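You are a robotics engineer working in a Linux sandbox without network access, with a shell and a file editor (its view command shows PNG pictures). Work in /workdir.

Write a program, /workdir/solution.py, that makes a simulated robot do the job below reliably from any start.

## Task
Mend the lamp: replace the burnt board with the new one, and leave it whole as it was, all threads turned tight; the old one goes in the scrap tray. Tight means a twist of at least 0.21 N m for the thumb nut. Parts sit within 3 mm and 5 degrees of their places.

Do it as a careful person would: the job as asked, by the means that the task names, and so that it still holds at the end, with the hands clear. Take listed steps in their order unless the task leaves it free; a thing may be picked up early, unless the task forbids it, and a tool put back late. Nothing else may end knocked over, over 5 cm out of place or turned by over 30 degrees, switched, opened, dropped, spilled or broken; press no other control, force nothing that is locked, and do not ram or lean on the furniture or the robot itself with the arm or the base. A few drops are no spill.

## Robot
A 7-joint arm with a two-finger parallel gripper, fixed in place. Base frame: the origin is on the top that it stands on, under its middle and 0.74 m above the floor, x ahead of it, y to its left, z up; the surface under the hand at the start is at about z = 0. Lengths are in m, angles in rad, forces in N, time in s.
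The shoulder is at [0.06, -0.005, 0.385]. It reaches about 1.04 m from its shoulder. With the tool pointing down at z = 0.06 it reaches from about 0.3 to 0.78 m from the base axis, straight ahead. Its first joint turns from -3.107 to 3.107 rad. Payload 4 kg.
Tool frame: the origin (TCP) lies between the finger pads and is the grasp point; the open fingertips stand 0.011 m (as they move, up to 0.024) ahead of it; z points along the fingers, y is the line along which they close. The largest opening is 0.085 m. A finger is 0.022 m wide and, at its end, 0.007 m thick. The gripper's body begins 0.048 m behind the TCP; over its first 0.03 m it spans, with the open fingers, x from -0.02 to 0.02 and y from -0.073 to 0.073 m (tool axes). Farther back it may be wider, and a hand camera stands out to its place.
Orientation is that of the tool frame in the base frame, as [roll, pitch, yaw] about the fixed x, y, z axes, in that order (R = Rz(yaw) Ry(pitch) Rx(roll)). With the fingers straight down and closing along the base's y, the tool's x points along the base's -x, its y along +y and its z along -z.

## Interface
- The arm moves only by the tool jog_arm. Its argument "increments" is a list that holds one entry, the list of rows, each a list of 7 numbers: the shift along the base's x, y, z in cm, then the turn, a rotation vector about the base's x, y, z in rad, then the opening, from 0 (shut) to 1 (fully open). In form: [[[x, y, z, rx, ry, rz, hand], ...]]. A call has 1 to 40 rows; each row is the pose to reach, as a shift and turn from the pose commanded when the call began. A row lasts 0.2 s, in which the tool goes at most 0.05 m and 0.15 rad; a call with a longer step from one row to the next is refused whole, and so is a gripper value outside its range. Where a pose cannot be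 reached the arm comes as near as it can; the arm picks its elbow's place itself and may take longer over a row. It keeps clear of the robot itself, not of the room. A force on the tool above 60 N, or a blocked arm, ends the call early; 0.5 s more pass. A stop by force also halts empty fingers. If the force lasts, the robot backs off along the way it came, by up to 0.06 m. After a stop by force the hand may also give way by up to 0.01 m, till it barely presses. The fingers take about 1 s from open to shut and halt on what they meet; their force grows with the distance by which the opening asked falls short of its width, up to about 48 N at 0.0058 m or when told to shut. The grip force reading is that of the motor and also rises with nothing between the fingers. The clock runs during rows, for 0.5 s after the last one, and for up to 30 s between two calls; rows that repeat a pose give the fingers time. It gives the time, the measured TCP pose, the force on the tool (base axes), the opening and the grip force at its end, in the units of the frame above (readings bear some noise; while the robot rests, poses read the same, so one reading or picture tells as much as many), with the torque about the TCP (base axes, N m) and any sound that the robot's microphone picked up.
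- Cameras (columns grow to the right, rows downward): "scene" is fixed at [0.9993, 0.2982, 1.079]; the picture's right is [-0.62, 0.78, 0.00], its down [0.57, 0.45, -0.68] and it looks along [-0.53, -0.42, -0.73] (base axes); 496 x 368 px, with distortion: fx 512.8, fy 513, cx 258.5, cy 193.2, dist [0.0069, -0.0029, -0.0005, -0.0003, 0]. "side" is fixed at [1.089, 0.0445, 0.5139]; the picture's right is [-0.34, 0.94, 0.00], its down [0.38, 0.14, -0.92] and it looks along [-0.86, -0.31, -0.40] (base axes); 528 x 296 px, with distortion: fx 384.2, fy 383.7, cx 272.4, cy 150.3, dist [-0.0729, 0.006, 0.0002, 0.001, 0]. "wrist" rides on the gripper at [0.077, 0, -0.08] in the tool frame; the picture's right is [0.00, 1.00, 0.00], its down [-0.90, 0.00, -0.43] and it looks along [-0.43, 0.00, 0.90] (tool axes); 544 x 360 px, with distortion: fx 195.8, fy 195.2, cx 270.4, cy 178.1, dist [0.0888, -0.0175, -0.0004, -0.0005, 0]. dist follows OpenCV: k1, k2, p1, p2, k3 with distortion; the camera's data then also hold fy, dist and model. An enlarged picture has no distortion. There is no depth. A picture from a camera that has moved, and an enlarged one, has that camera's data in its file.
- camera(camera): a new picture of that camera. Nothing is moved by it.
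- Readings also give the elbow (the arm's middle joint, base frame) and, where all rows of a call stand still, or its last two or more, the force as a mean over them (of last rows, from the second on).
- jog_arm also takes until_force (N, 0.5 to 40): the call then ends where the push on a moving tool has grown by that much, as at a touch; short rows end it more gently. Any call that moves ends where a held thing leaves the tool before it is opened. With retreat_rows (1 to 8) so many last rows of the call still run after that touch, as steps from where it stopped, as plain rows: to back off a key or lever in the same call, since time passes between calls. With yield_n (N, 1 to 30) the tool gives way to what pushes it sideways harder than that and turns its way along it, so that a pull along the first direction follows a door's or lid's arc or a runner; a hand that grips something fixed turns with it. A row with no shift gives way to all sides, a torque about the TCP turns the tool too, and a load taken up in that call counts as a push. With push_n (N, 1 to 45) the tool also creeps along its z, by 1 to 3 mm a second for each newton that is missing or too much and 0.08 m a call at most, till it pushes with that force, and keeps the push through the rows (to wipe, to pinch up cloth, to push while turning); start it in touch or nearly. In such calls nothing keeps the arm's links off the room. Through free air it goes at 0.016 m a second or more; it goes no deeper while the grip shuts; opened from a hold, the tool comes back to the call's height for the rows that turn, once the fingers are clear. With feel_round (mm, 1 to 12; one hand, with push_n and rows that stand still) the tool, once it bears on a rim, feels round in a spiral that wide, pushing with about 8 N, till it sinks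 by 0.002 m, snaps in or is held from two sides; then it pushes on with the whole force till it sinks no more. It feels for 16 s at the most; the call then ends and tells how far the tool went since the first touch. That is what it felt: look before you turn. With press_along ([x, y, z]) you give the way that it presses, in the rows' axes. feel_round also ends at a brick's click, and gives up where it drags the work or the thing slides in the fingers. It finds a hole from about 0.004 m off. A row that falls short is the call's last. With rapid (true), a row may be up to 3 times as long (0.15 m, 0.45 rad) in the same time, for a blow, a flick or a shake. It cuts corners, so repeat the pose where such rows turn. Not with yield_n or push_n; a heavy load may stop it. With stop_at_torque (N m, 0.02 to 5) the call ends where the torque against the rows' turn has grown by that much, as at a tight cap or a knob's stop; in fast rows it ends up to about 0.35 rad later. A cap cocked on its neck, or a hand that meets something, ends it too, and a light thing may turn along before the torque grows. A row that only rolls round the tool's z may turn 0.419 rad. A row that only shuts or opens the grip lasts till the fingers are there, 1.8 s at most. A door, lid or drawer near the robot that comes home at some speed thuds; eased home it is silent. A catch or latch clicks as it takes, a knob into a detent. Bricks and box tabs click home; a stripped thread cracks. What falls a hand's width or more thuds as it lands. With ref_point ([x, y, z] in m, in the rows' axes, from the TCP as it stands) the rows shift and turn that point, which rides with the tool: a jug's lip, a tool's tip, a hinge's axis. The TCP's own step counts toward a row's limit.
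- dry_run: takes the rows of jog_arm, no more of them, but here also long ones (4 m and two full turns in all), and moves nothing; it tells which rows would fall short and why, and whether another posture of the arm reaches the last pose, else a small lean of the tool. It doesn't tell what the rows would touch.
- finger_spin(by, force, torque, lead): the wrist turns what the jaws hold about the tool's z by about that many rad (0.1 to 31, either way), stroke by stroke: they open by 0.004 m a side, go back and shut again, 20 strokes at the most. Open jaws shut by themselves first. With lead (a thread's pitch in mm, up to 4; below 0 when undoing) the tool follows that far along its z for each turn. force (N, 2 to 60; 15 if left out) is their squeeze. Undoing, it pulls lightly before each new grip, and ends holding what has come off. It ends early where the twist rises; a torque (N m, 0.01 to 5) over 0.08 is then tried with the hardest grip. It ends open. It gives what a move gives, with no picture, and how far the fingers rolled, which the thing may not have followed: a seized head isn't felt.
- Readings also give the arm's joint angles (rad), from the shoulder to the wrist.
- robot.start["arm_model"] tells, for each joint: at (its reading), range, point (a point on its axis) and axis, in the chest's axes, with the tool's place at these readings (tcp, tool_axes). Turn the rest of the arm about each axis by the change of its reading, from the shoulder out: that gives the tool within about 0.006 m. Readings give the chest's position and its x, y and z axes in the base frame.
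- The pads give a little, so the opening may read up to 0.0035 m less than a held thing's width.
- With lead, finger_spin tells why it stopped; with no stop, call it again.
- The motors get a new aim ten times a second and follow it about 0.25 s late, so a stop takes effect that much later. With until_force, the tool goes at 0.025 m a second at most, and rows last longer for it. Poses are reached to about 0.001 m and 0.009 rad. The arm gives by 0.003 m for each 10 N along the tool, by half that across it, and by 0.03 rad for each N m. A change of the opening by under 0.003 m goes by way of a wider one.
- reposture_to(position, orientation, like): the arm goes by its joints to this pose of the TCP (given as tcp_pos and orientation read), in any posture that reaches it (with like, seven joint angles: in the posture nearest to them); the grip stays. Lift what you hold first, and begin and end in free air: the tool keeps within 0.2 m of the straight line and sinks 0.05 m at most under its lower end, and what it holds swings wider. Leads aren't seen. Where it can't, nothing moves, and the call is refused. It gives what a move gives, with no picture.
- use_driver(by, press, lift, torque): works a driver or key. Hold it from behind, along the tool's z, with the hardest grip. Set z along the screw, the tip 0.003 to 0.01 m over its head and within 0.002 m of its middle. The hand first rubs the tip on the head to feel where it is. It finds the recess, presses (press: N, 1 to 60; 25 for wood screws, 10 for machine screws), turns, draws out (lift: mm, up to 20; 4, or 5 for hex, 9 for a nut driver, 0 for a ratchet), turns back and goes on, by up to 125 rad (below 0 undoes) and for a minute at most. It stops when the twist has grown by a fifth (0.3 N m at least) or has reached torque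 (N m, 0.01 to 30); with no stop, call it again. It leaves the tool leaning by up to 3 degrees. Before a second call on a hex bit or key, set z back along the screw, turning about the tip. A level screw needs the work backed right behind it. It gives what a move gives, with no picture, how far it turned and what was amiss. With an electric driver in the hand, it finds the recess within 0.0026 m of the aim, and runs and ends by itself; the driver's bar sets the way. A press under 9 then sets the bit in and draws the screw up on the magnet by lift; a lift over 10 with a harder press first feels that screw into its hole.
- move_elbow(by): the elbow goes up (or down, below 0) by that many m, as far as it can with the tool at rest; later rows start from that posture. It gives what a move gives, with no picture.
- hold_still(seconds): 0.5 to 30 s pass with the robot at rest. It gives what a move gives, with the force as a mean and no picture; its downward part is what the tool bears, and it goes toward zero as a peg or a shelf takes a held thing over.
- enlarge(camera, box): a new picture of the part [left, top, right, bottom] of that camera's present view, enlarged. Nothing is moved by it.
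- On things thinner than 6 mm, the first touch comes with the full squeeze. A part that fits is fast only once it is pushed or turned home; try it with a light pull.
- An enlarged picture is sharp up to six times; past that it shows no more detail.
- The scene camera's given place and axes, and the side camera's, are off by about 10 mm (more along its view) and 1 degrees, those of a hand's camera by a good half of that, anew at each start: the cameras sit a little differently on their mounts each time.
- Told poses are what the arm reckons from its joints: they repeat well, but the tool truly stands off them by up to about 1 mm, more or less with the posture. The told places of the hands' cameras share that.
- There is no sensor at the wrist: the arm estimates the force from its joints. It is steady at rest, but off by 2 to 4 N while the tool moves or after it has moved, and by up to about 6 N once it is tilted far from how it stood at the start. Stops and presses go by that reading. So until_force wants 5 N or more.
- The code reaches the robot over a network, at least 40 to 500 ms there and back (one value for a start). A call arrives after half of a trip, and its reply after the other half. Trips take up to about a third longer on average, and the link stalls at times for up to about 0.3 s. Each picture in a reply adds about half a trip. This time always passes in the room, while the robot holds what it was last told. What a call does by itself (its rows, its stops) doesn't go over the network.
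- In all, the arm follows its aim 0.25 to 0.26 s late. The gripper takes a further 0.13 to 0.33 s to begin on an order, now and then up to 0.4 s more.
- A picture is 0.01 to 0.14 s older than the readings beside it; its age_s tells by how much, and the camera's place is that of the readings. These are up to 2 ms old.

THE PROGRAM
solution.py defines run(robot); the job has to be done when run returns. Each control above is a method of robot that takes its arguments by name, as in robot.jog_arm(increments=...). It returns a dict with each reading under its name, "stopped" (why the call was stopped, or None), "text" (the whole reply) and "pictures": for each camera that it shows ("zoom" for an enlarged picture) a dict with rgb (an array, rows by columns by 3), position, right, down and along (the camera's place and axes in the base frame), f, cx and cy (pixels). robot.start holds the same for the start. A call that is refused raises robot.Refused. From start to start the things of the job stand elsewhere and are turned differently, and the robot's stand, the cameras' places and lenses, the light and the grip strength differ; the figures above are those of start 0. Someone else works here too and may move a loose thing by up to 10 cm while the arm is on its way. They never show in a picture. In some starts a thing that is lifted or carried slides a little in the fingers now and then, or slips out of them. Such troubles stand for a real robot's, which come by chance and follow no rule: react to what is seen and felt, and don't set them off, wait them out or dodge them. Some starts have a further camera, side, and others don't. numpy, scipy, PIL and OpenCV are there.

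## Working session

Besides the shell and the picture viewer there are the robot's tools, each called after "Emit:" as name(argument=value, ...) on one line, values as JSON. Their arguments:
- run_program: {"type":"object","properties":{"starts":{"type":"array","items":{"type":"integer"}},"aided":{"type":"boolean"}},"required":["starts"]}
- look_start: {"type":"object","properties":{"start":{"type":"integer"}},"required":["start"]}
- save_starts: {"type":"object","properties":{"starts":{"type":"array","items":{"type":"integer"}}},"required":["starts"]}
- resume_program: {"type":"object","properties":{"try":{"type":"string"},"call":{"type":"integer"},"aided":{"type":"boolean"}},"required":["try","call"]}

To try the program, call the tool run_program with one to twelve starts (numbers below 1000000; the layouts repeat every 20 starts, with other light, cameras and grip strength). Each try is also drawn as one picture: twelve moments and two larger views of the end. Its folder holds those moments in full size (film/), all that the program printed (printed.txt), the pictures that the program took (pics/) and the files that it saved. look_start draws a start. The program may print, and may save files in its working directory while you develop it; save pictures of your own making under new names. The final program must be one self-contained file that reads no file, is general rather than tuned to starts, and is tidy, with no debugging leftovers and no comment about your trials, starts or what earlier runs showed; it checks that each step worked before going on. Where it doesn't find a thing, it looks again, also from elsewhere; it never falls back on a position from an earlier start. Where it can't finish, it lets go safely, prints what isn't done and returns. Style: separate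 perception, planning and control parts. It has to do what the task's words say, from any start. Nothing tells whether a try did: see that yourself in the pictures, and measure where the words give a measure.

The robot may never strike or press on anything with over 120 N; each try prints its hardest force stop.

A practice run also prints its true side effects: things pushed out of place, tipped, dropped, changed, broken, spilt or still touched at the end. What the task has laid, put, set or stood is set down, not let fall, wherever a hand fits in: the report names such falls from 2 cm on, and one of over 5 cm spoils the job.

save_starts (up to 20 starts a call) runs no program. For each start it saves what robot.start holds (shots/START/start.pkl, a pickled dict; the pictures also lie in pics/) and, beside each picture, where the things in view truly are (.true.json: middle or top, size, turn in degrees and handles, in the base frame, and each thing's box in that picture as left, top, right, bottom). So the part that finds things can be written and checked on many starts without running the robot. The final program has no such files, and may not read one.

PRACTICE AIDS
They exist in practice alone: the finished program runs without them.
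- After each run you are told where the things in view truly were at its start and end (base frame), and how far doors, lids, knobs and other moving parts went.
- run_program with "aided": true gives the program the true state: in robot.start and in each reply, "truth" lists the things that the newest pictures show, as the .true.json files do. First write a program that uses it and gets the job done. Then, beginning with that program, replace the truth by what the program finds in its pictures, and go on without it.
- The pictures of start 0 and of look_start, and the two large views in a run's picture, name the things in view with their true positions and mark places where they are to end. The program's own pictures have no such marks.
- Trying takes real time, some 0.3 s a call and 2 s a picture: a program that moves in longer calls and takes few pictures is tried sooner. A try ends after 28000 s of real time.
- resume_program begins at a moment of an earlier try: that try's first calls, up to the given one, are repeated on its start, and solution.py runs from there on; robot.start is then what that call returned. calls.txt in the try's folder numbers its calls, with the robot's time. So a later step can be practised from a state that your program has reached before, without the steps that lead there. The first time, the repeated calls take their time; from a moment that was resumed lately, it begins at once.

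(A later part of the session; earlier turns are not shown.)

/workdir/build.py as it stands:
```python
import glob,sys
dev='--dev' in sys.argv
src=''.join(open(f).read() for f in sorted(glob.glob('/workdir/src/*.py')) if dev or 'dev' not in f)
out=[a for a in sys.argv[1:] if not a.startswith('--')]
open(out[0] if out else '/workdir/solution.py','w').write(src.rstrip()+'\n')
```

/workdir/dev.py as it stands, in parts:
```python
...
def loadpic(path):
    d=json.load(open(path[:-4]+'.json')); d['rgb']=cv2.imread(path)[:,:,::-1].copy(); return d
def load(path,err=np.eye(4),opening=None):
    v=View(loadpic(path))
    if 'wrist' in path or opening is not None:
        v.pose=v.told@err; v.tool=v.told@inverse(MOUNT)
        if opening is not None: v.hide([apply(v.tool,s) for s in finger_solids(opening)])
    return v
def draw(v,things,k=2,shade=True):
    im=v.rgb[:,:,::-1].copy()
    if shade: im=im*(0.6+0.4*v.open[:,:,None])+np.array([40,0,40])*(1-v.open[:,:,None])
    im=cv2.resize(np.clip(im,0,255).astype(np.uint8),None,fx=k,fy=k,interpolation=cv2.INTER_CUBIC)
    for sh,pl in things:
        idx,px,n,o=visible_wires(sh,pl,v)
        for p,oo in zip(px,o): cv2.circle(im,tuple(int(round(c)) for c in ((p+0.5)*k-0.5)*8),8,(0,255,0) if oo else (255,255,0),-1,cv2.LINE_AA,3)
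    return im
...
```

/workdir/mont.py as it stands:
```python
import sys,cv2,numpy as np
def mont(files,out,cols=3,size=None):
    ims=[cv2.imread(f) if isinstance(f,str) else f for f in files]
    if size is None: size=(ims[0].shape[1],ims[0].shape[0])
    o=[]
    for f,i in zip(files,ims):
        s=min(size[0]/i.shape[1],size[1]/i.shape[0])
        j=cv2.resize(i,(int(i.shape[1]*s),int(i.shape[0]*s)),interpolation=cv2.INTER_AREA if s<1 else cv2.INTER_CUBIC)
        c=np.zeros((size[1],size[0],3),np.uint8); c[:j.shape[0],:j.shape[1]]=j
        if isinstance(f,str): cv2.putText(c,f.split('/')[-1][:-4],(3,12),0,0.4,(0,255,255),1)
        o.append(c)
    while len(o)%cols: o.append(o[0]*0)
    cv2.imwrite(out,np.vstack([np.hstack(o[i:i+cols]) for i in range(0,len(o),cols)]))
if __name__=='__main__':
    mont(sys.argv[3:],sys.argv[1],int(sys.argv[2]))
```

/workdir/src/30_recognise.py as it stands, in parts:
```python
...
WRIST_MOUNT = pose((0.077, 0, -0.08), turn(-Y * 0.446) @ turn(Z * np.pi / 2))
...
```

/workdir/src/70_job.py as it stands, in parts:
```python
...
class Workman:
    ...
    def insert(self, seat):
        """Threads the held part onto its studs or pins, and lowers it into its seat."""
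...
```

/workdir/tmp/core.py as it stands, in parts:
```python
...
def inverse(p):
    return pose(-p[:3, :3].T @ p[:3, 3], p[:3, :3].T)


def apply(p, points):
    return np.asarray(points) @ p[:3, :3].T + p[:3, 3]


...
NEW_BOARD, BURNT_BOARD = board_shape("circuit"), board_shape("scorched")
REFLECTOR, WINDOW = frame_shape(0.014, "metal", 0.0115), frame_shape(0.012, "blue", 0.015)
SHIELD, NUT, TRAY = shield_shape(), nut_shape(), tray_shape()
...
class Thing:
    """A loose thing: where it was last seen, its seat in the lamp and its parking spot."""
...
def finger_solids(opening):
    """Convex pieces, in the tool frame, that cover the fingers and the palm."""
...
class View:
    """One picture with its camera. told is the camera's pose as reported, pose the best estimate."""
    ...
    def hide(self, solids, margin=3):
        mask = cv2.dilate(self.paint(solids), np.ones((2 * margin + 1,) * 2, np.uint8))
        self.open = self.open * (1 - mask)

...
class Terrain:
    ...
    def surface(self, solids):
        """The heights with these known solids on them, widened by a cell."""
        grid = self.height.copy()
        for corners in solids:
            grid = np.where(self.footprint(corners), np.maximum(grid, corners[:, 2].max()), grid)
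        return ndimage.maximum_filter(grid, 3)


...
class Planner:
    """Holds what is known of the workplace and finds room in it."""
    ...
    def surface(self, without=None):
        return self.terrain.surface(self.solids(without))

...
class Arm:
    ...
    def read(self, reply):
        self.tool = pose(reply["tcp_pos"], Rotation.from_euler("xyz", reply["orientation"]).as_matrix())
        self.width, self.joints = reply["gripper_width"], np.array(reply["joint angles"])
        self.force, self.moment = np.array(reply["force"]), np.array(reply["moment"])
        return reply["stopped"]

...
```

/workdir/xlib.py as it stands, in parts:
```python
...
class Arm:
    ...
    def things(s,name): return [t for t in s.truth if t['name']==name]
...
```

Emit:
run_program(starts=[0,2,8], aided=true)

```text
start 0: the program ran to its end; ended at 2145 s after 1010 calls; force stops 3, the hardest at 60 N; side effects: none; picture: runs/013_start0/film.png
truly, at the start (base frame, m): board middle [0.49, -0.325, 0.009], turned 53.0 degrees; reflector middle [0.5, -0.187, 0.08], turned -180.0 degrees; lamp window middle [0.5, -0.187, 0.093], turned -180.0 degrees; amber shield middle [0.5, -0.187, 0.096], turned -180.0 degrees; thumb nut middle [0.585, -0.187, 0.113], turned -180.0 degrees; thumb nut middle [0.415, -0.187, 0.113], turned -180.0 degrees; burnt board middle [0.5, -0.187, 0.064], turned -180.0 degrees; scrap top [0.12, -0.24, 0.004], turned -180.0 degrees; lid middle [0.22, -0.05, 0.164], turned 173.0 degrees; full ink bottle middle [0.22, -0.05, 0.084], turned 173.0 degrees
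truly, at the end (base frame, m): board middle [0.49, -0.325, 0.009], turned 53.0 degrees; reflector middle [0.681, -0.292, 0.007], turned 180.0 degrees; lamp window middle [0.335, -0.277, 0.006], turned 120.0 degrees; amber shield middle [0.5, -0.037, 0.007], turned 180.0 degrees; thumb nut middle [0.684, -0.097, 0.01], turned -137.0 degrees; thumb nut middle [0.337, -0.111, 0.01], turned -72.0 degrees; burnt board middle [0.509, -0.199, 0.069], turned -155.0 degrees; scrap top [0.12, -0.24, 0.004], turned -180.0 degrees; lid middle [0.22, -0.05, 0.164], turned 173.0 degrees; leaflet middle [0.373, -0.556, 0.133], turned 172.0 degrees; full ink bottle middle [0.22, -0.05, 0.084], turned 173.0 degrees; scrap tray middle [0.12, -0.24, 0.015], turned -180.0 degrees
URNT_BOARD (539.1 -32.5 9.0 y-0.1 t0.0) q0.61 err [ 30.1 166.5 -60. ] yaw -25.1 true tilt 4 
Trying again: the burnt board cannot be made out.
[966 2040s] recover q [-0.1  1.   1.1  1.4 -0.9  1.3 -0.6]
[970 2052s]    confirm BURNT_BOARD (539.6 -27.3 9.0 y180.0 t0.0) q0.00 err [ 30.6 171.7 -60. ] yaw -25.0 true tilt 4 from (539.1 -32.5 9.0 y179.9 t0.0)
[970 2052s] hunt burnt board q [ 0.3  0.9  0.7  1.8 -0.8  0.8  0.7]
[973 2056s]    recognise BURNT_BOARD (462.9 -257.7 9.0 y-156.9 t0.0) q0.67 err [-46.1 -58.7 -60. ] yaw -1.9 true tilt 4 
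[976 2061s]    confirm BURNT_BOARD (459.6 -254.2 9.0 y-159.0 t0.0) q0.00 err [-49.4 -55.2 -60. ] yaw -4.0 true tilt 4 from (462.9 -257.7 9.0 y-156.9 t0.0)
[976 2061s] hunt burnt board q [-0.2  0.8  0.5  1.8 -0.6  0.7  1.5]
[979 2067s]    recognise BURNT_BOARD (512.9 -56.0 18.0 y0.2 t90.0) q0.38 err [  3.9 143.  -51. ] yaw -24.8 true tilt 4 
[982 2073s]    recognise BURNT_BOARD (494.1 -221.3 9.0 y-56.5 t0.0) q0.31 err [-14.9 -22.3 -60. ] yaw -81.5 true tilt 4 
[985 2083s]    recognise BURNT_BOARD (541.6 -608.8 18.0 y-48.0 t90.0) q0.42 err [  32.6 -409.8  -51. ] yaw -73.0 true tilt 4 
[988 2092s]    confirm BURNT_BOARD (542.3 -609.6 18.0 y136.1 t90.0) q0.00 err [  33.3 -410.6  -51. ] yaw -68.9 true tilt 4 from (541.6 -608.8 18.0 y132.0 t90.0)
[988 2092s] hunt burnt board q [-0.4  0.8  0.8  1.7 -1.1  0.6  0.9]
[991 2095s]    recognise BURNT_BOARD (568.4 -538.0 18.0 y160.0 t90.0) q0.40 err [  59.4 -339.   -51. ] yaw -45.0 true tilt 4 
[994 2101s]    recognise BURNT_BOARD (260.6 -537.8 18.0 y44.6 t90.0) q0.33 err [-248.4 -338.8  -51. ] yaw 19.6 true tilt 4 
[997 2112s]    recognise BURNT_BOARD (277.9 -497.7 18.0 y173.9 t90.0) q0.30 err [-231.1 -298.7  -51. ] yaw -31.1 true tilt 4 
[1002 2122s]    recognise BURNT_BOARD (480.1 -228.9 9.0 y133.5 t0.0) q0.35 err [-28.9 -29.9 -60. ] yaw -71.5 true tilt 4 
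[1005 2128s]    recognise BURNT_BOARD (539.6 -55.8 18.0 y0.2 t90.0) q0.32 err [ 30.6 143.2 -51. ] yaw -24.8 true tilt 4 
[1008 2138s]    recognise BURNT_BOARD (537.7 -611.0 9.0 y139.9 t0.0) q0.44 err [  28.7 -412.   -60. ] yaw -65.1 true tilt 4 
Trying again: the burnt board cannot be made out.
[1008 2138s] recover q [-0.2  0.7  0.5  1.7 -0.4  0.9  1.7]
Stopped, because the burnt board could not be put where it belongs. Not done: put the burnt board in the scrap tray; fit the new board; fit the reflector; fit the window; fit the shield; screw the first thumb nut tight; screw the second thumb nut tight.
[1010 2145s] end; real 1713 s

start 2: the program ran to its end; ended at 912 s after 638 calls; force stops 0; side effects: none; picture: runs/013_start2/film.png
truly, at the start (base frame, m): board middle [0.165, 0.246, 0.009], turned 61.0 degrees; reflector middle [0.4, 0.137, 0.08], turned 0.0 degrees; amber shield middle [0.4, 0.137, 0.096], turned 0.0 degrees; thumb nut middle [0.315, 0.137, 0.113], turned 0.0 degrees; thumb nut middle [0.485, 0.137, 0.113], turned 0.0 degrees; burnt board middle [0.4, 0.137, 0.064], turned 0.0 degrees; scrap top [0.78, 0.19, 0.004], turned 0.0 degrees; leaflet middle [0.357, 0.481, 0.133], turned 1.0 degrees
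truly, at the end (base frame, m): board middle [0.165, 0.246, 0.009], turned 61.0 degrees; reflector middle [0.43, -0.088, 0.007], turned 0.0 degrees; lamp window middle [0.444, 0.002, 0.006], turned 0.0 degrees; amber shield middle [0.415, 0.257, 0.007], turned 0.0 degrees; thumb nut middle [0.247, 0.214, 0.01], turned 168.0 degrees; thumb nut middle [0.612, 0.332, 0.01], turned 33.0 degrees; burnt board middle [0.595, 0.123, 0.009], turned 60.0 degrees; scrap top [0.78, 0.19, 0.004], turned 0.0 degrees; lid middle [0.68, 0.0, 0.164], turned -7.0 degrees; full ink bottle middle [0.68, 0.0, 0.084], turned -7.0 degrees; scrap tray middle [0.78, 0.19, 0.015], turned 0.0 degrees
ake burnt board (594.9 122.4 25.3 y60.2 t180.0) 0.058 q [ 0.1  0.9 -0.2  1.5  0.2  0.8  0.7]
[597 862s]    confirm BURNT_BOARD (594.9 122.1 9.0 y60.1 t0.0) q0.82 err [-1.1 -0.9  0. ] yaw 0.1 true tilt 0 from (594.9 122.4 9.0 y60.2 t0.0)
[605 872s] check_grip q [ 0.1  1.  -0.2  1.5  0.2  0.7  0.7]
[606 872s]    find_in_hand BURNT_BOARD (595.2 122.2 22.5 y60.0 t0.5) q0.85 err [-0.8 -0.8  0.5] yaw 0.0 true tilt 0 from (594.8 122.0 22.4 y60.1 t0.1)
[606 872s]    -> grip x0.3 y0.3 z16.8 pitch 0.5 w0.0360
[607 874s] check_grip q [ 0.1  1.  -0.2  1.5  0.2  0.6  0.7]
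[608 874s]    find_in_hand BURNT_BOARD (594.8 123.0 23.3 y60.1 t0.1) q0.86 err [-0.2 -0.   0.3] yaw 0.1 true tilt 0 from (595.1 122.6 23.3 y60.0 t0.0)
[608 874s]    -> grip x0.4 y-0.1 z16.8 pitch 0.4 w0.0360
[610 876s]     jog_arm {'until_force': 6.0} stopped in row 5: the force on the tool changed by as much as was asked; the commanded pos [] z26.5 F [-0.3, -2.0, -0.8] Mz -0.09 w 0.036
[610 876s] let_go q [ 0.1  1.1 -0.1  1.5  0.2  0.6  0.7]
[612 879s]    -> 
[616 884s]    confirm BURNT_BOARD (594.1 122.2 9.0 y60.0 t0.0) q0.98 err [-0.9  0.2 -0. ] yaw -0.0 true tilt 0 from (594.5 122.3 9.0 y60.1 t0.0)
[616 884s] take burnt board (594.1 122.2 25.3 y60.0 t180.0) 0.058 q [ 0.1  0.9 -0.2  1.5  0.2  0.8  0.7]
[620 889s]    confirm BURNT_BOARD (594.2 122.1 9.0 y60.0 t0.0) q0.92 err [-0.8  0.1 -0. ] yaw -0.0 true tilt 0 from (594.1 122.2 9.0 y60.0 t0.0)
[629 900s] check_grip q [ 0.1  1.  -0.2  1.5  0.2  0.6  0.7]
[630 900s]    find_in_hand BURNT_BOARD (594.2 121.5 22.4 y60.1 t0.5) q0.86 err [ 0.2 -0.5  0.4] yaw 0.1 true tilt 0 from (594.1 121.5 22.4 y60.0 t0.0)
[630 900s]    -> grip x-0.1 y0.1 z17.2 pitch 0.6 w0.0360
[631 902s] check_grip q [ 0.1  1.  -0.2  1.5  0.2  0.6  0.7]
[632 902s]    find_in_hand BURNT_BOARD (594.8 122.1 22.8 y60.1 t0.1) q0.88 err [-0.2 -0.9 -0.2] yaw 0.1 true tilt 0 from (595.1 122.4 22.9 y60.1 t0.0)
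[632 902s]    -> grip x-0.4 y0.0 z17.3 pitch 0.7 w0.0360
[634 905s]     jog_arm {'until_force': 6.0} stopped in row 6: the force on the tool changed by as much as was asked; the commanded pos [] z26.5 F [1.3, -3.3, -1.1] Mz 0.07 w 0.036
[634 905s] let_go q [ 0.1  1.1 -0.2  1.5  0.2  0.6  0.7]
[636 908s]    -> 
Stopped, because the burnt board could not be put where it belongs. Not done: put the burnt board in the scrap tray; fit the new board; fit the reflector; fit the window; fit the shield; screw the first thumb nut tight; screw the second thumb nut tight.
[638 912s] end; real 785 s

start 8: the program ran to its end; ended at 915 s after 665 calls; force stops 0; side effects: none; picture: runs/013_start8/film.png
truly, at the start (base frame, m): board middle [0.395, -0.038, 0.009], turned -40.0 degrees; reflector middle [0.469, 0.238, 0.08], turned 45.0 degrees; amber shield middle [0.469, 0.238, 0.096], turned 45.0 degrees; thumb nut middle [0.409, 0.178, 0.113], turned 45.0 degrees; thumb nut middle [0.529, 0.299, 0.113], turned 45.0 degrees; burnt board middle [0.469, 0.238, 0.064], turned 45.0 degrees; scrap top [0.7, 0.545, 0.004], turned 45.0 degrees; lid middle [0.764, 0.34, 0.164], turned 38.0 degrees
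truly, at the end (base frame, m): board middle [0.395, -0.038, 0.009], turned -40.0 degrees; reflector middle [0.597, 0.385, 0.007], turned -15.0 degrees; lamp window middle [0.288, 0.229, 0.006], turned 45.0 degrees; amber shield middle [0.574, 0.153, 0.007], turned 45.0 degrees; thumb nut middle [0.466, 0.006, 0.01], turned -59.0 degrees; thumb nut middle [0.416, 0.06, 0.01], turned 77.0 degrees; burnt board middle [0.595, 0.048, 0.009], turned 45.0 degrees; scrap top [0.7, 0.545, 0.004], turned 45.0 degrees; lid middle [0.764, 0.34, 0.164], turned 38.0 degrees; full ink bottle middle [0.764, 0.34, 0.084], turned 38.0 degrees
7 860s] take burnt board (596.1 46.2 25.4 y44.6 t180.0) 0.058 q [ 0.   0.9 -0.1  1.5  0.1  0.8  0.6]
[621 864s]    confirm BURNT_BOARD (596.3 46.5 9.0 y44.5 t0.0) q0.98 err [ 1.3 -0.5  0. ] yaw -0.5 true tilt 0 from (596.1 46.2 9.0 y44.6 t0.0)
[630 875s] check_grip q [ 0.   1.  -0.1  1.5  0.1  0.6  0.6]
[631 875s]    find_in_hand BURNT_BOARD (595.2 46.0 22.9 y44.0 t0.3) q0.94 err [ 0.2 -0.  -0.1] yaw 0.0 true tilt 0 from (595.8 46.8 22.6 y44.5 t0.0)
[631 875s]    -> grip x-1.0 y0.2 z16.8 pitch -0.0 w0.0360
[632 876s] check_grip q [ 0.   1.  -0.1  1.5  0.1  0.6  0.6]
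[633 876s]    find_in_hand BURNT_BOARD (595.1 46.8 23.3 y44.4 t0.2) q0.94 err [ 0.1 -1.2  0.3] yaw -0.6 true tilt 0 from (595.5 47.2 23.4 y44.5 t0.3)
[633 876s]    -> grip x-1.5 y0.2 z16.9 pitch -0.0 w0.0360
[635 879s]     jog_arm {'until_force': 6.0} stopped in row 5: the force on the tool changed by as much as was asked; the commanded pos [] z26.4 F [1.4, -2.3, -2.3] Mz 0.04 w 0.036
[635 879s] let_go q [ 0.   1.  -0.1  1.5  0.1  0.6  0.6]
[637 882s]    -> 
[641 886s]    confirm BURNT_BOARD (595.9 46.8 9.0 y44.7 t0.0) q0.96 err [ 0.9 -0.2  0. ] yaw -0.3 true tilt 0 from (595.0 46.8 9.0 y44.5 t0.0)
[641 886s] take burnt board (595.9 46.8 25.4 y44.7 t180.0) 0.058 q [ 0.   0.9 -0.1  1.5  0.1  0.7  0.6]
[645 891s]    confirm BURNT_BOARD (595.6 46.4 9.0 y44.6 t0.0) q0.99 err [ 0.6 -0.6  0. ] yaw -0.4 true tilt 0 from (595.9 46.8 9.0 y44.7 t0.0)
[654 902s] check_grip q [ 0.   1.  -0.1  1.5  0.1  0.6  0.6]
[655 902s]    find_in_hand BURNT_BOARD (595.4 45.5 23.2 y44.3 t0.3) q0.88 err [ 0.4 -0.5  0.2] yaw -0.7 true tilt 0 from (595.4 46.4 22.9 y44.6 t0.1)
[655 902s]    -> grip x-0.6 y0.6 z16.0 pitch -0.3 w0.0360
[656 903s] check_grip q [ 0.   1.  -0.1  1.5  0.1  0.6  0.6]
[657 903s]    find_in_hand BURNT_BOARD (595.6 46.6 22.8 y44.3 t0.2) q0.89 err [ 0.6 -0.4 -0.2] yaw -0.7 true tilt 0 from (595.8 46.5 23.1 y44.3 t0.3)
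[657 903s]    -> grip x-0.6 y0.4 z16.3 pitch -0.2 w0.0360
[661 908s]     jog_arm {'until_force': 6.0} stopped in row 6: the force on the tool changed by as much as was asked; the commanded pos [] z25.6 F [1.7, -2.0, -0.4] Mz 0.01 w 0.036
[661 908s] let_go q [ 0.   1.  -0.1  1.5  0.1  0.6  0.6]
[663 910s]    -> 
Stopped, because the burnt board could not be put where it belongs. Not done: put the burnt board in the scrap tray; fit the new board; fit the reflector; fit the window; fit the shield; screw the first thumb nut tight; screw the second thumb nut tight.
[665 915s] end; real 785 s
```

```bash
cd /workdir; grep -v "check_grip q\|-> $\|let_go" runs/013_start0/printed.txt | cut -c1-210 | head -90
```

```text
[0 0s] find_lamp q [ 0.1  0.3  0.6  1.6 -0.2  1.3 -2.5]
[13 25s]    -> ('(500.9 -186.8 -0.0 y0.1 t0.0)', 'err [ 0.9  0.2 -0. ] yaw 0.1 true tilt 0', array([ 1.4, -0.4, -7. ]), array([0.07, 0.69, 0.28]), array([-0.0634,  0.0131,  4.9568], dtype=float32))
[13 25s] find_the_rest q [ 0.   0.5  0.7  1.4 -0.3  1.4 -1.2]
[13 25s]    recognise NEW_BOARD (491.5 -325.5 9.0 y52.9 t0.0) q0.88 err [ 1.5 -0.5  0. ] yaw -0.1 true tilt 0 
[13 25s]    recognise TRAY (124.8 -242.5 15.0 y-179.4 t0.0) q0.83  
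[13 25s]    -> [('shield', '(0.0 135.0 7.0 y0.0 t0.0)'), ('window', '(-165.0 -105.0 6.0 y-60.0 t0.0)'), ('reflecto', '(180.0 -105.0 7.0 y0.0 t0.0)'), ('first th', '(180.0 90.0 10.0 y-180.0 t0.0)'), ('second t',
[14 43s]     move_elbow {'by': 0.15}  ['out of reach, approached as far as the arm can: row 1'] z379.5 F [-1.8, -0.3, -1.9] Mz -0.09 w 0.0852
[18 51s]    confirm NUT (585.5 -187.0 113.2 y0.1 t0.5) q0.60 err [ 0.5 -0.   0.2] yaw 0.1 true tilt 0 from (585.9 -186.6 113.0 y0.1 t0.0)
[18 51s] take first thumb nut (585.4 -187.1 129.2 y0.1 t179.5) 0.05 q [-0.3  0.8  0.   1.4  0.   1.   0.3]
[23 56s]    confirm NUT (584.7 -187.0 112.4 y0.1 t1.7) q0.60 err [-0.3 -0.  -0.6] yaw 0.1 true tilt 0 from (585.5 -187.0 113.2 y0.1 t0.5)
[28 63s] unscrew first thumb nut q [-0.3  0.9  0.   1.4 -0.   0.8  0.4]
[94 197s]     jog_arm {'until_force': 6.0} stopped in row 3: the force on the tool changed by as much as was asked; the commanded pos [] z134.8 F [0.7, 1.4, -0.6] Mz -0.02 w 0.0272
[105 214s]    find_in_hand NUT (585.2 -191.1 128.9 y-0.4 t0.8) q0.54 err [ 0.2 -3.1 -2.1] yaw 13.6 true tilt 0 from (584.8 -188.3 131.0 y-0.4 t1.5)
[105 214s]    -> grip x-3.8 y0.5 z18.5 pitch 0.2 w0.0272
[109 222s]    find_in_hand NUT (681.9 -97.1 27.5 y-120.3 t0.5) q0.30 err [-1.1  0.9 -1.5] yaw 16.7 true tilt 1 from (680.5 -96.6 24.4 y-120.3 t0.4)
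[109 222s]    -> grip x-3.8 y0.5 z18.5 pitch 0.2 w0.0268
[112 227s]     jog_arm {'until_force': 6.0} stopped in row 7: the force on the tool changed by as much as was asked; the commanded pos [] z24.3 F [-2.7, 0.3, -0.9] Mz -0.04 w 0.0268
[119 236s]    confirm NUT (681.8 -96.9 10.0 y-119.9 t0.0) q0.31 err [-2.2  0.1 -0. ] yaw 17.1 true tilt 0 from (680.8 -96.4 10.0 y-119.9 t0.0)
[119 236s] hunt first thumb nut q [-0.2  1.1 -0.   1.1  0.   1.   0.1]
[122 240s]    recognise NUT (684.4 -97.1 10.0 y-77.1 t0.0) q0.80 err [ 0.4 -0.1 -0. ] yaw 59.9 true tilt 0 
[126 244s]    confirm NUT (684.0 -97.3 10.0 y-77.1 t0.0) q0.64 err [ 0.  -0.3  0. ] yaw 59.9 true tilt 0 from (684.4 -97.1 10.0 y-77.1 t0.0)
[130 249s]    confirm NUT (415.2 -187.2 113.1 y0.1 t0.5) q0.57 err [ 0.2 -0.2  0.1] yaw 0.1 true tilt 0 from (415.9 -187.0 113.0 y0.1 t0.0)
[130 249s] take second thumb nut (415.2 -187.4 129.1 y0.1 t179.5) 0.05 q [-0.5  0.5 -0.1  1.9  0.1  0.7  0.4]
[135 254s]    confirm NUT (414.7 -186.9 112.1 y0.1 t1.3) q0.54 err [-0.3  0.1 -0.9] yaw 0.1 true tilt 0 from (415.2 -187.2 113.1 y0.1 t0.5)
[141 263s] unscrew second thumb nut q [-0.5  0.7 -0.1  2.   0.1  0.5  0.4]
[217 404s]    find_in_hand NUT (413.7 -189.4 129.0 y-0.2 t0.7) q0.52 err [-0.3 -2.4 -2. ] yaw 11.8 true tilt 0 from (413.9 -186.7 131.4 y-0.2 t1.1)
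[217 404s]    -> grip x-3.1 y0.3 z18.5 pitch 0.6 w0.0276
[221 410s]    find_in_hand NUT (337.8 -112.0 25.0 y-59.8 t0.7) q0.67 err [-1.2 -1.  -1. ] yaw 12.2 true tilt 0 from (336.5 -112.4 23.6 y-59.8 t0.3)
[221 410s]    -> grip x-1.7 y0.3 z17.0 pitch 0.0 w0.0276
[223 414s]     jog_arm {'until_force': 6.0} stopped in row 6: the force on the tool changed by as much as was asked; the commanded pos [] z26.0 F [-0.9, 0.3, -0.3] Mz -0.03 w 0.0276
[230 422s]    confirm NUT (337.1 -111.5 10.0 y-59.9 t0.0) q0.58 err [ 0.1 -0.5 -0. ] yaw 12.1 true tilt 0 from (335.8 -112.1 10.0 y-59.9 t0.0)
[233 427s]    confirm SHIELD (500.9 -186.7 96.4 y0.2 t0.7) q1.00 err [0.9 0.3 0.4] yaw 0.2 true tilt 0 from (500.9 -186.8 96.0 y0.1 t0.0)
[233 427s] take shield (500.8 -186.6 111.1 y0.2 t179.3) 0.08 q [-0.4  0.6  0.1  1.7 -0.   0.8  0.4]
[237 433s]    confirm SHIELD (500.6 -186.8 96.1 y0.2 t0.3) q1.00 err [0.6 0.2 0.1] yaw 0.2 true tilt 0 from (500.9 -186.7 96.4 y0.2 t0.7)
[244 443s]    find_in_hand SHIELD (500.6 -186.6 128.7 y0.2 t0.3) q0.96 err [ 0.6 -0.6 -0.3] yaw 0.2 true tilt 0 from (500.8 -186.6 129.1 y0.2 t0.3)
[244 443s]    -> grip x0.2 y0.1 z15.6 pitch 0.1 w0.0580
[247 448s]    find_in_hand SHIELD (500.5 -36.3 20.7 y0.1 t0.4) q0.99 err [ 0.5 -0.3 -0.3] yaw 0.1 true tilt 1 from (500.3 -36.5 20.9 y0.1 t0.3)
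[247 448s]    -> grip x0.4 y-0.1 z15.8 pitch 0.1 w0.0580
[249 452s]     jog_arm {'until_force': 6.0} stopped in row 6: the force on the tool changed by as much as was asked; the commanded pos [] z22.4 F [-0.2, 2.2, 0.0] Mz -0.11 w 0.058
[255 459s]    confirm SHIELD (500.7 -37.3 6.9 y0.2 t0.0) q0.98 err [ 0.7 -0.3 -0.1] yaw 0.2 true tilt 0 from (500.6 -36.8 7.0 y0.1 t0.0)
[258 464s]    confirm WINDOW (501.2 -186.7 94.0 y0.2 t0.6) q0.99 err [1.2 0.3 1. ] yaw 0.2 true tilt 0 from (500.9 -186.8 93.0 y0.1 t0.0)
[258 464s] take window (501.1 -186.6 111.7 y0.2 t179.4) 0.07 q [-0.4  0.6  0.1  1.7 -0.   0.8  0.4]
[262 468s]    confirm WINDOW (500.6 -186.7 93.6 y0.2 t0.5) q0.99 err [0.6 0.3 0.6] yaw 0.2 true tilt 0 from (501.2 -186.7 94.0 y0.2 t0.6)
[270 480s]    find_in_hand WINDOW (500.5 -187.1 126.7 y0.3 t0.5) q1.00 err [ 0.5 -0.1  0.7] yaw 0.3 true tilt 0 from (500.1 -187.3 126.9 y0.2 t0.6)
[270 480s]    -> grip x-0.4 y-0.2 z19.0 pitch 0.3 w0.0480
[273 486s]    find_in_hand WINDOW (336.1 -276.4 20.4 y-59.9 t0.2) q0.99 err [ 1.1 -0.4  0.4] yaw 0.1 true tilt 0 from (335.7 -276.7 20.4 y-59.8 t0.2)
[273 486s]    -> grip x-0.4 y-0.7 z19.0 pitch 0.5 w0.0480
[276 490s]     jog_arm {'until_force': 6.0} stopped in row 6: the force on the tool changed by as much as was asked; the commanded pos [] z25.6 F [-3.0, 0.1, -3.2] Mz 0.1 w 0.048
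[282 498s]    confirm WINDOW (336.1 -276.6 6.0 y-60.2 t0.0) q0.99 err [ 1.1  0.4 -0. ] yaw -0.2 true tilt 0 from (336.1 -277.1 6.0 y-59.9 t0.0)
[285 504s]    confirm REFLECTOR (501.2 -187.1 82.3 y0.2 t1.2) q0.93 err [ 1.2 -0.1  2.3] yaw 0.2 true tilt 0 from (500.9 -186.8 80.0 y0.1 t0.0)
[285 504s] take reflector (500.8 -187.1 99.0 y0.2 t178.8) 0.07 q [-0.4  0.7  0.   1.7 -0.   0.8  0.4]
[289 510s]    confirm REFLECTOR (501.0 -187.2 81.4 y0.3 t0.6) q0.96 err [ 1.  -0.2  1.4] yaw 0.3 true tilt 0 from (501.2 -187.1 82.3 y0.2 t1.2)
[297 522s]    find_in_hand REFLECTOR (500.3 -186.8 127.6 y0.5 t0.3) q0.89 err [0.3 0.2 0.6] yaw 0.5 true tilt 0 from (500.8 -186.6 128.9 y0.3 t0.6)
[297 522s]    -> grip x-0.6 y0.2 z18.9 pitch 0.4 w0.0480
[300 528s]    find_in_hand REFLECTOR (680.9 -290.8 20.9 y0.1 t0.3) q0.80 err [-0.1  0.2 -0.1] yaw 0.1 true tilt 0 from (680.9 -290.9 20.8 y0.0 t0.2)
[300 528s]    -> grip x-0.6 y0.1 z18.8 pitch 0.6 w0.0480
[302 531s]     jog_arm {'until_force': 6.0} stopped in row 6: the force on the tool changed by as much as was asked; the commanded pos [] z26.3 F [-1.7, 1.5, -2.5] Mz 0.05 w 0.048
[308 539s]    confirm REFLECTOR (681.4 -292.6 7.0 y-0.1 t0.0) q0.83 err [ 0.4 -0.6 -0. ] yaw -0.1 true tilt 0 from (681.1 -291.4 7.0 y0.1 t0.0)
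[314 551s]    confirm TRAY (121.2 -240.8 15.0 y179.7 t0.0) q0.80  from (124.8 -242.5 15.0 y-179.4 t0.0)
[317 557s]    confirm BURNT_BOARD (499.0 -186.5 61.6 y-0.2 t1.4) q0.95 err [-1.   0.5 -2.4] yaw -0.2 true tilt 0 from (500.9 -186.8 64.0 y0.1 t0.0)
[317 557s] take burnt board (499.1 -186.1 78.0 y-0.2 t178.6) 0.058 q [-0.3  0.7  0.2  1.7 -0.1  0.7  0.5]
[321 562s]    confirm BURNT_BOARD (498.5 -185.8 60.3 y0.2 t2.3) q0.88 err [-1.5  1.2 -3.7] yaw 0.2 true tilt 0 from (499.0 -186.5 61.6 y-0.2 t1.4)
[329 572s]    find_in_hand BURNT_BOARD (497.3 -186.4 72.7 y0.3 t7.7) q0.81 err [-2.7 -0.4 -4.3] yaw 0.3 true tilt 0 from (498.2 -186.4 74.0 y0.2 t2.3)
[329 572s]    -> grip x-0.9 y-0.0 z19.6 pitch -9.8 w0.0360
[330 575s]     jog_arm {} stopped in row 7: the held thing left the tool; the commanded pose is now the measured one [] z159.1 F [1.0, 0.3, -3.1] Mz -0.07 w 0.0
Trying again: the thing slipped out of the fingers.
[330 575s] recover q [-0.2  0.8  0.2  1.6 -0.1  0.8  0.5]
[335 582s]    confirm BURNT_BOARD (525.6 -171.2 137.9 y-0.6 t9.5) q0.25 err [16.6 27.8 68.9] yaw -25.6 true tilt 4 from (523.2 -172.4 139.5 y0.3 t7.5)
[335 582s] hunt burnt board q [-0.3  0.6  0.2  1.6 -0.1  1.   0.5]
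[338 586s]    recognise BURNT_BOARD (510.2 -230.3 9.0 y101.1 t0.0) q0.39 err [  1.2 -31.3 -60. ] yaw 76.1 true tilt 4 
[341 593s]    recognise BURNT_BOARD (539.8 -56.5 18.0 y0.3 t90.0) q0.34 err [ 30.8 142.5 -51. ] yaw -24.7 true tilt 4 
[344 602s]    recognise BURNT_BOARD (534.0 -227.9 9.0 y-103.0 t0.0) q0.26 err [ 25.  -28.9 -60. ] yaw 52.0 true tilt 4 
[349 612s]    recognise BURNT_BOARD (503.3 -236.1 18.0 y-56.9 t90.0) q0.33 err [ -5.7 -37.1 -51. ] yaw -81.9 true tilt 4 
[352 618s]    recognise BURNT_BOARD (498.7 -238.8 9.0 y-61.5 t0.0) q0.34 err [-10.3 -39.8 -60. ] yaw -86.5 true tilt 4 
[355 628s]    recognise BURNT_BOARD (559.8 -594.2 9.0 y-37.6 t0.0) q0.45 err [  50.8 -395.2  -60. ] yaw -62.6 true tilt 4 
[358 636s]    confirm BURNT_BOARD (559.4 -593.0 9.0 y-28.4 t0.0) q0.00 err [  50.4 -394.   -60. ] yaw -53.4 true tilt 4 from (559.8 -594.2 9.0 y-37.6 t0.0)
[358 636s] hunt burnt board q [-0.7  0.7  0.3  1.2 -0.2  0.9  0.4]
[364 645s]    recognise BURNT_BOARD (475.3 -753.2 9.0 y-28.8 t0.0) q0.58 err [ -33.7 -554.2  -60. ] yaw -53.8 true tilt 4 
[367 652s]    confirm BURNT_BOARD (470.9 -746.2 9.0 y-29.0 t0.0) q0.00 err [ -38.1 -547.2  -60. ] yaw -54.0 true tilt 4 from (475.3 -753.2 9.0 y-28.8 t0.0)
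[367 652s] hunt burnt board q [-1.   0.9  0.1  0.8 -0.1  1.1  0.6]
[370 656s]    recognise BURNT_BOARD (504.6 -380.1 9.0 y-23.2 t180.0) q0.79 err [  -4.4 -181.1  -60. ] yaw -48.2 true tilt 4 
Trying again: the burnt board cannot be made out.
[370 656s] recover q [-1.   0.9  0.2  0.8 -0.2  1.1  0.1]
[374 664s]    confirm BURNT_BOARD (503.4 -385.0 9.0 y-28.4 t180.0) q0.02 err [  -5.6 -186.   -60. ] yaw -53.4 true tilt 4 from (504.6 -380.1 9.0 y-23.2 t180.0)
[374 664s] hunt burnt board q [-0.7  1.   0.   1.3 -0.   0.9  0.3]
[377 668s]    recognise BURNT_BOARD (585.3 -54.4 18.0 y-2.5 t90.0) q0.36 err [ 76.3 144.6 -51. ] yaw -27.5 true tilt 4 
[380 674s]    recognise BURNT_BOARD (506.0 -231.7 18.0 y-63.8 t90.0) q0.33 err [ -3.  -32.7 -51. ] yaw -88.8 true tilt 4 
[383 684s]    recognise BURNT_BOARD (575.6 -78.5 9.0 y79.4 t0.0) q0.35 err [ 66.6 120.5 -60. ] yaw 54.4 true tilt 4 
[388 695s]    recognise BURNT_BOARD (539.7 -56.2 18.0 y0.1 t90.0) q0.30 err [ 30.7 142.8 -51. ] yaw -24.9 true tilt 4 
[391 701s]    recognise BURNT_BOARD (539.6 -56.0 18.0 y0.1 t90.0) q0.32 err [ 30.6 143.  -51. ] yaw -24.9 true tilt 4 
```

```bash
cd /workdir
ls runs/013_start0/pics | head -30 | tr '\n' ' '; cat >> dev.py <<'E'
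import core
class Run:
    def __init__(s,name):
        s.dir=glob.glob(f'/workdir/runs/{name}*')[0]; s.st=pickle.load(open(s.dir+'/state.pkl','rb')); s.log=s.st['log']; s.lamp=s.st['lamp']
    def path(s,n): return glob.glob(f'{s.dir}/pics/{n:03d}_*.png')[0]
    def view(s,n,w=0.085):
        p=s.path(n); v=View(loadpic(p),s.st['tone'] if ('wrist' in p or 'zoom' in p) else None)
        if 'wrist' in p or 'zoom' in p:
            v.pose=v.told@s.st['err']; v.tool=v.told@inverse(WRIST_MOUNT); v.hide([apply(v.tool,x) for x in finger_solids(w)])
        return v
    def entry(s,n): return [e for e in s.log if e[0]==n][-1]
    def show(s,n,k=1):
        e=s.entry(n); v=s.view(n,e[6]); return draw(v,[(getattr(core,e[2]),e[4])] if e[4] is not None else [],k)
    def planner(s):
        P=Planner(); P.lamp=s.lamp; P.terrain.height=s.st['height'].astype(np.float32); P.terrain.bench=s.st['bench']
        sh={'shield':SHIELD,'window':WINDOW,'reflector':REFLECTOR,'burnt board':BURNT_BOARD,'new board':NEW_BOARD,'scrap tray':TRAY}
        for n,p,seat,spot in s.st['things']:
            t=Thing(n,sh.get(n,NUT),p,seat); t.spot=spot; P.things.append(t)
        return P
    def map(s,k=3):
        P=s.planner(); h=P.surface(); im=cv2.applyColorMap((h/0.29*255).astype(np.uint8),cv2.COLORMAP_TURBO); im[(h==0)&P.terrain.bench]=(200,200,200); im[(h==0)&~P.terrain.bench]=(90,160,90)
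        im=im[60:320,40:380][::-1,::-1]; return cv2.resize(im,None,fx=k,fy=k,interpolation=cv2.INTER_NEAREST)
def true_pose(e):
    names={'NEW_BOARD':'board','BURNT_BOARD':'burnt board','REFLECTOR':'reflector','WINDOW':'lamp window','SHIELD':'amber shield','NUT':'thumb nut'}
    c=[t for t in e[7] or [] if t['name']==names.get(e[2])]
    if not c or e[4] is None: return None
    return min(c,key=lambda t:np.linalg.norm(t['centre']-e[4][:3,3]))
E
python3 - <<'E'
import os; os.chdir('/workdir')
import sys; sys.path.insert(0,'.')
from dev import *
R=Run('013_start0')
ims=[R.show(n) for n in (18,23,105,109,119,126,217,221,321,329,335,338)]
print([i.shape for i in ims])
mont(ims,'tmp/m.png',4,(476,340))
E
```

```text
000_scene.json 000_scene.png 000_side.json 000_side.png 000_wrist.json 000_wrist.png 004_wrist.json 004_wrist.png 006_wrist.json 006_wrist.png 009_wrist.json 009_wrist.png 011_wrist.json 011_wrist.png 014_wrist.json 014_wrist.png 016_wrist.json 016_wrist.png 022_wrist.json 022_wrist.png 023_zoom.json 023_zoom.png 028_wrist.json 028_wrist.png 029_zoom.json 029_zoom.png 1002_wrist.json 1002_wrist.png 1005_wrist.json 1005_wrist.png Traceback (most recent call last):
  File "<stdin>", line 5, in <module>
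  File "/workdir/dev.py", line 39, in show
    e=s.entry(n); v=s.view(n,e[6]); return draw(v,[(getattr(core,e[2]),e[4])] if e[4] is not None else [],k)
                    ~~~~~~^^^^^^^^
  File "/workdir/dev.py", line 33, in view
    p=s.path(n); v=View(loadpic(p),s.st['tone'] if ('wrist' in p or 'zoom' in p) else None)
  File "/workdir/dev.py", line 31, in path
    def path(s,n): return glob.glob(f'{s.dir}/pics/{n:03d}_*.png')[0]
                          ~~~~~~~~~~~~~~~~~~~~~~~~~~~~~~~~~~~~~~~~^^^
IndexError: list index out of range
```

View /workdir/tmp/m.png

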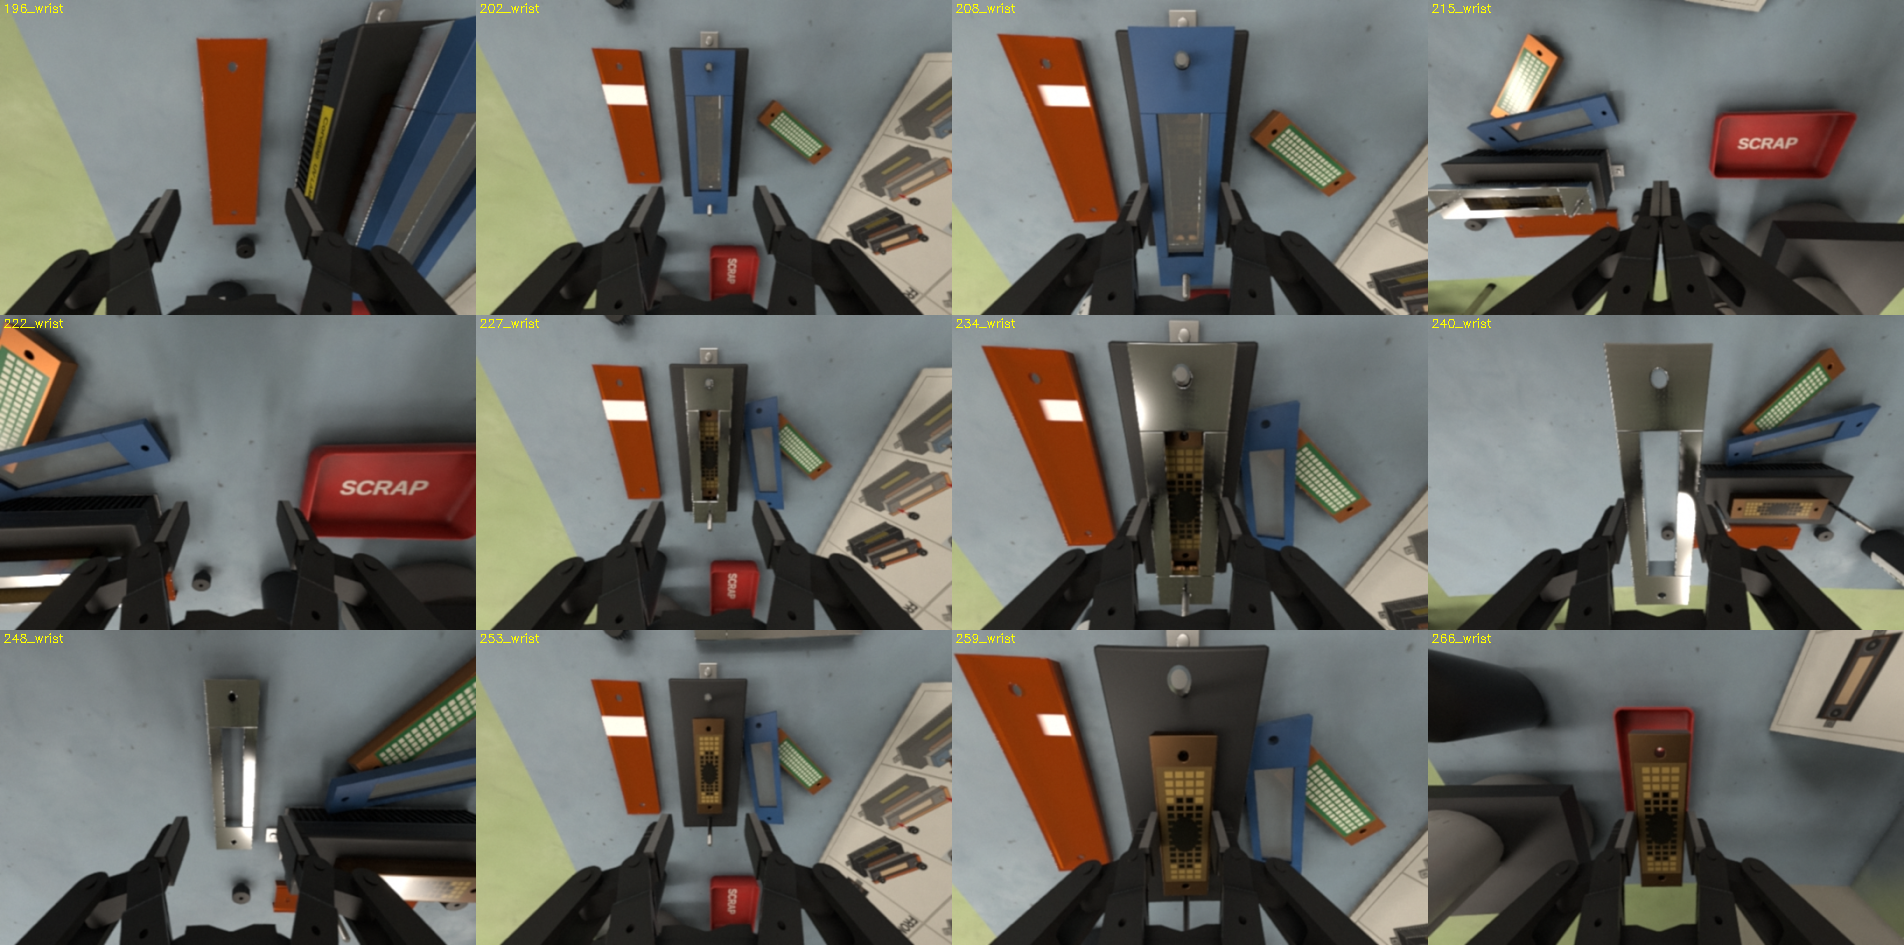

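```bash
cd /workdir; head -26 runs/013_start0/calls.txt | cut -c1-120; wc -l runs/013_start0/calls.txt; ls runs/013_start0; cat runs/013_start0/pics/023_zoom.json | head -c 700; ls runs/013_start0/pics/*.png | wc -l; du -sh runs; df -h . | tail -1
```

```text
1 1.0 s jog_arm
2 9.8 s reposture_to
3 9.9 s camera
4 13.7 s jog_arm
5 13.8 s camera
6 15.8 s jog_arm
7 16.0 s camera
8 18.8 s jog_arm
9 19.0 s camera
10 23.2 s jog_arm
11 23.4 s camera
12 25.4 s jog_arm
13 25.6 s camera
14 43.4 s move_elbow
15 49.8 s jog_arm
16 50.8 s jog_arm
17 51.0 s camera
18 51.4 s enlarge
19 53.2 s jog_arm
20 55.1 s jog_arm
21 56.2 s jog_arm
22 56.4 s camera
23 56.7 s enlarge
24 57.9 s jog_arm
25 59.9 s jog_arm
26 61.0 s jog_arm
1010 runs/013_start0/calls.txt
calls.txt
film
film.png
pics
printed.txt
solution.py
state.pkl
{"position": [0.6637, -0.1861, 0.2917], "right": [0.0026, -1.0, 0.0025], "down": [-0.9021, -0.0013, 0.4315], "along": [-0.4315, -0.0034, -0.9021], "f": 640.6, "cx": 285.7, "cy": 195.5, "age_s": 0.019}299
198M	runs
/dev/vda        252G  1.6G   80G   2% /
```

```bash
cd /workdir; python3 - <<'E'
p='/workdir/dev.py'; s=open(p).read()
s=s.replace("""    def path(s,n): return glob.glob(f'{s.dir}/pics/{n:03d}_*.png')[0]""","""    def path(s,n):
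        if not hasattr(s,'pm'):
            calls=[int(l.split()[0]) for l in open(s.dir+'/calls.txt') if l.split()[-1] in ('camera','enlarge')]
            fs=sorted((f for f in glob.glob(s.dir+'/pics/*.png') if not os.path.basename(f).startswith('000_')),key=lambda f:int(os.path.basename(f).split('_')[0]))
            if len(calls)!=len(fs): print('picture count differs',len(calls),len(fs))
            s.pm=dict(zip(calls[-len(fs):],fs))
        return s.pm[max(k for k in s.pm if k<=n)]""")
open(p,'w').write(s)
E
cat > t5.py <<'E'
from dev import *
R=Run(sys.argv[1])
ims=[]
for n in map(int,sys.argv[2:]):
    try: im=R.show(n)
    except IndexError: im=draw(R.view(n),[],1)
    cv2.putText(im,str(n),(5,20),0,0.6,(0,255,255),1); ims.append(im)
c=4 if len(ims)>6 else 3 if len(ims)>4 else 2
mont(ims,'tmp/m.png',c,(476,330) if c==4 else (620,420))
E
python3 t5.py 013_start0 18 23 105 109 119 126 217 221 321 329 335 338
```

```text
(no output)
```

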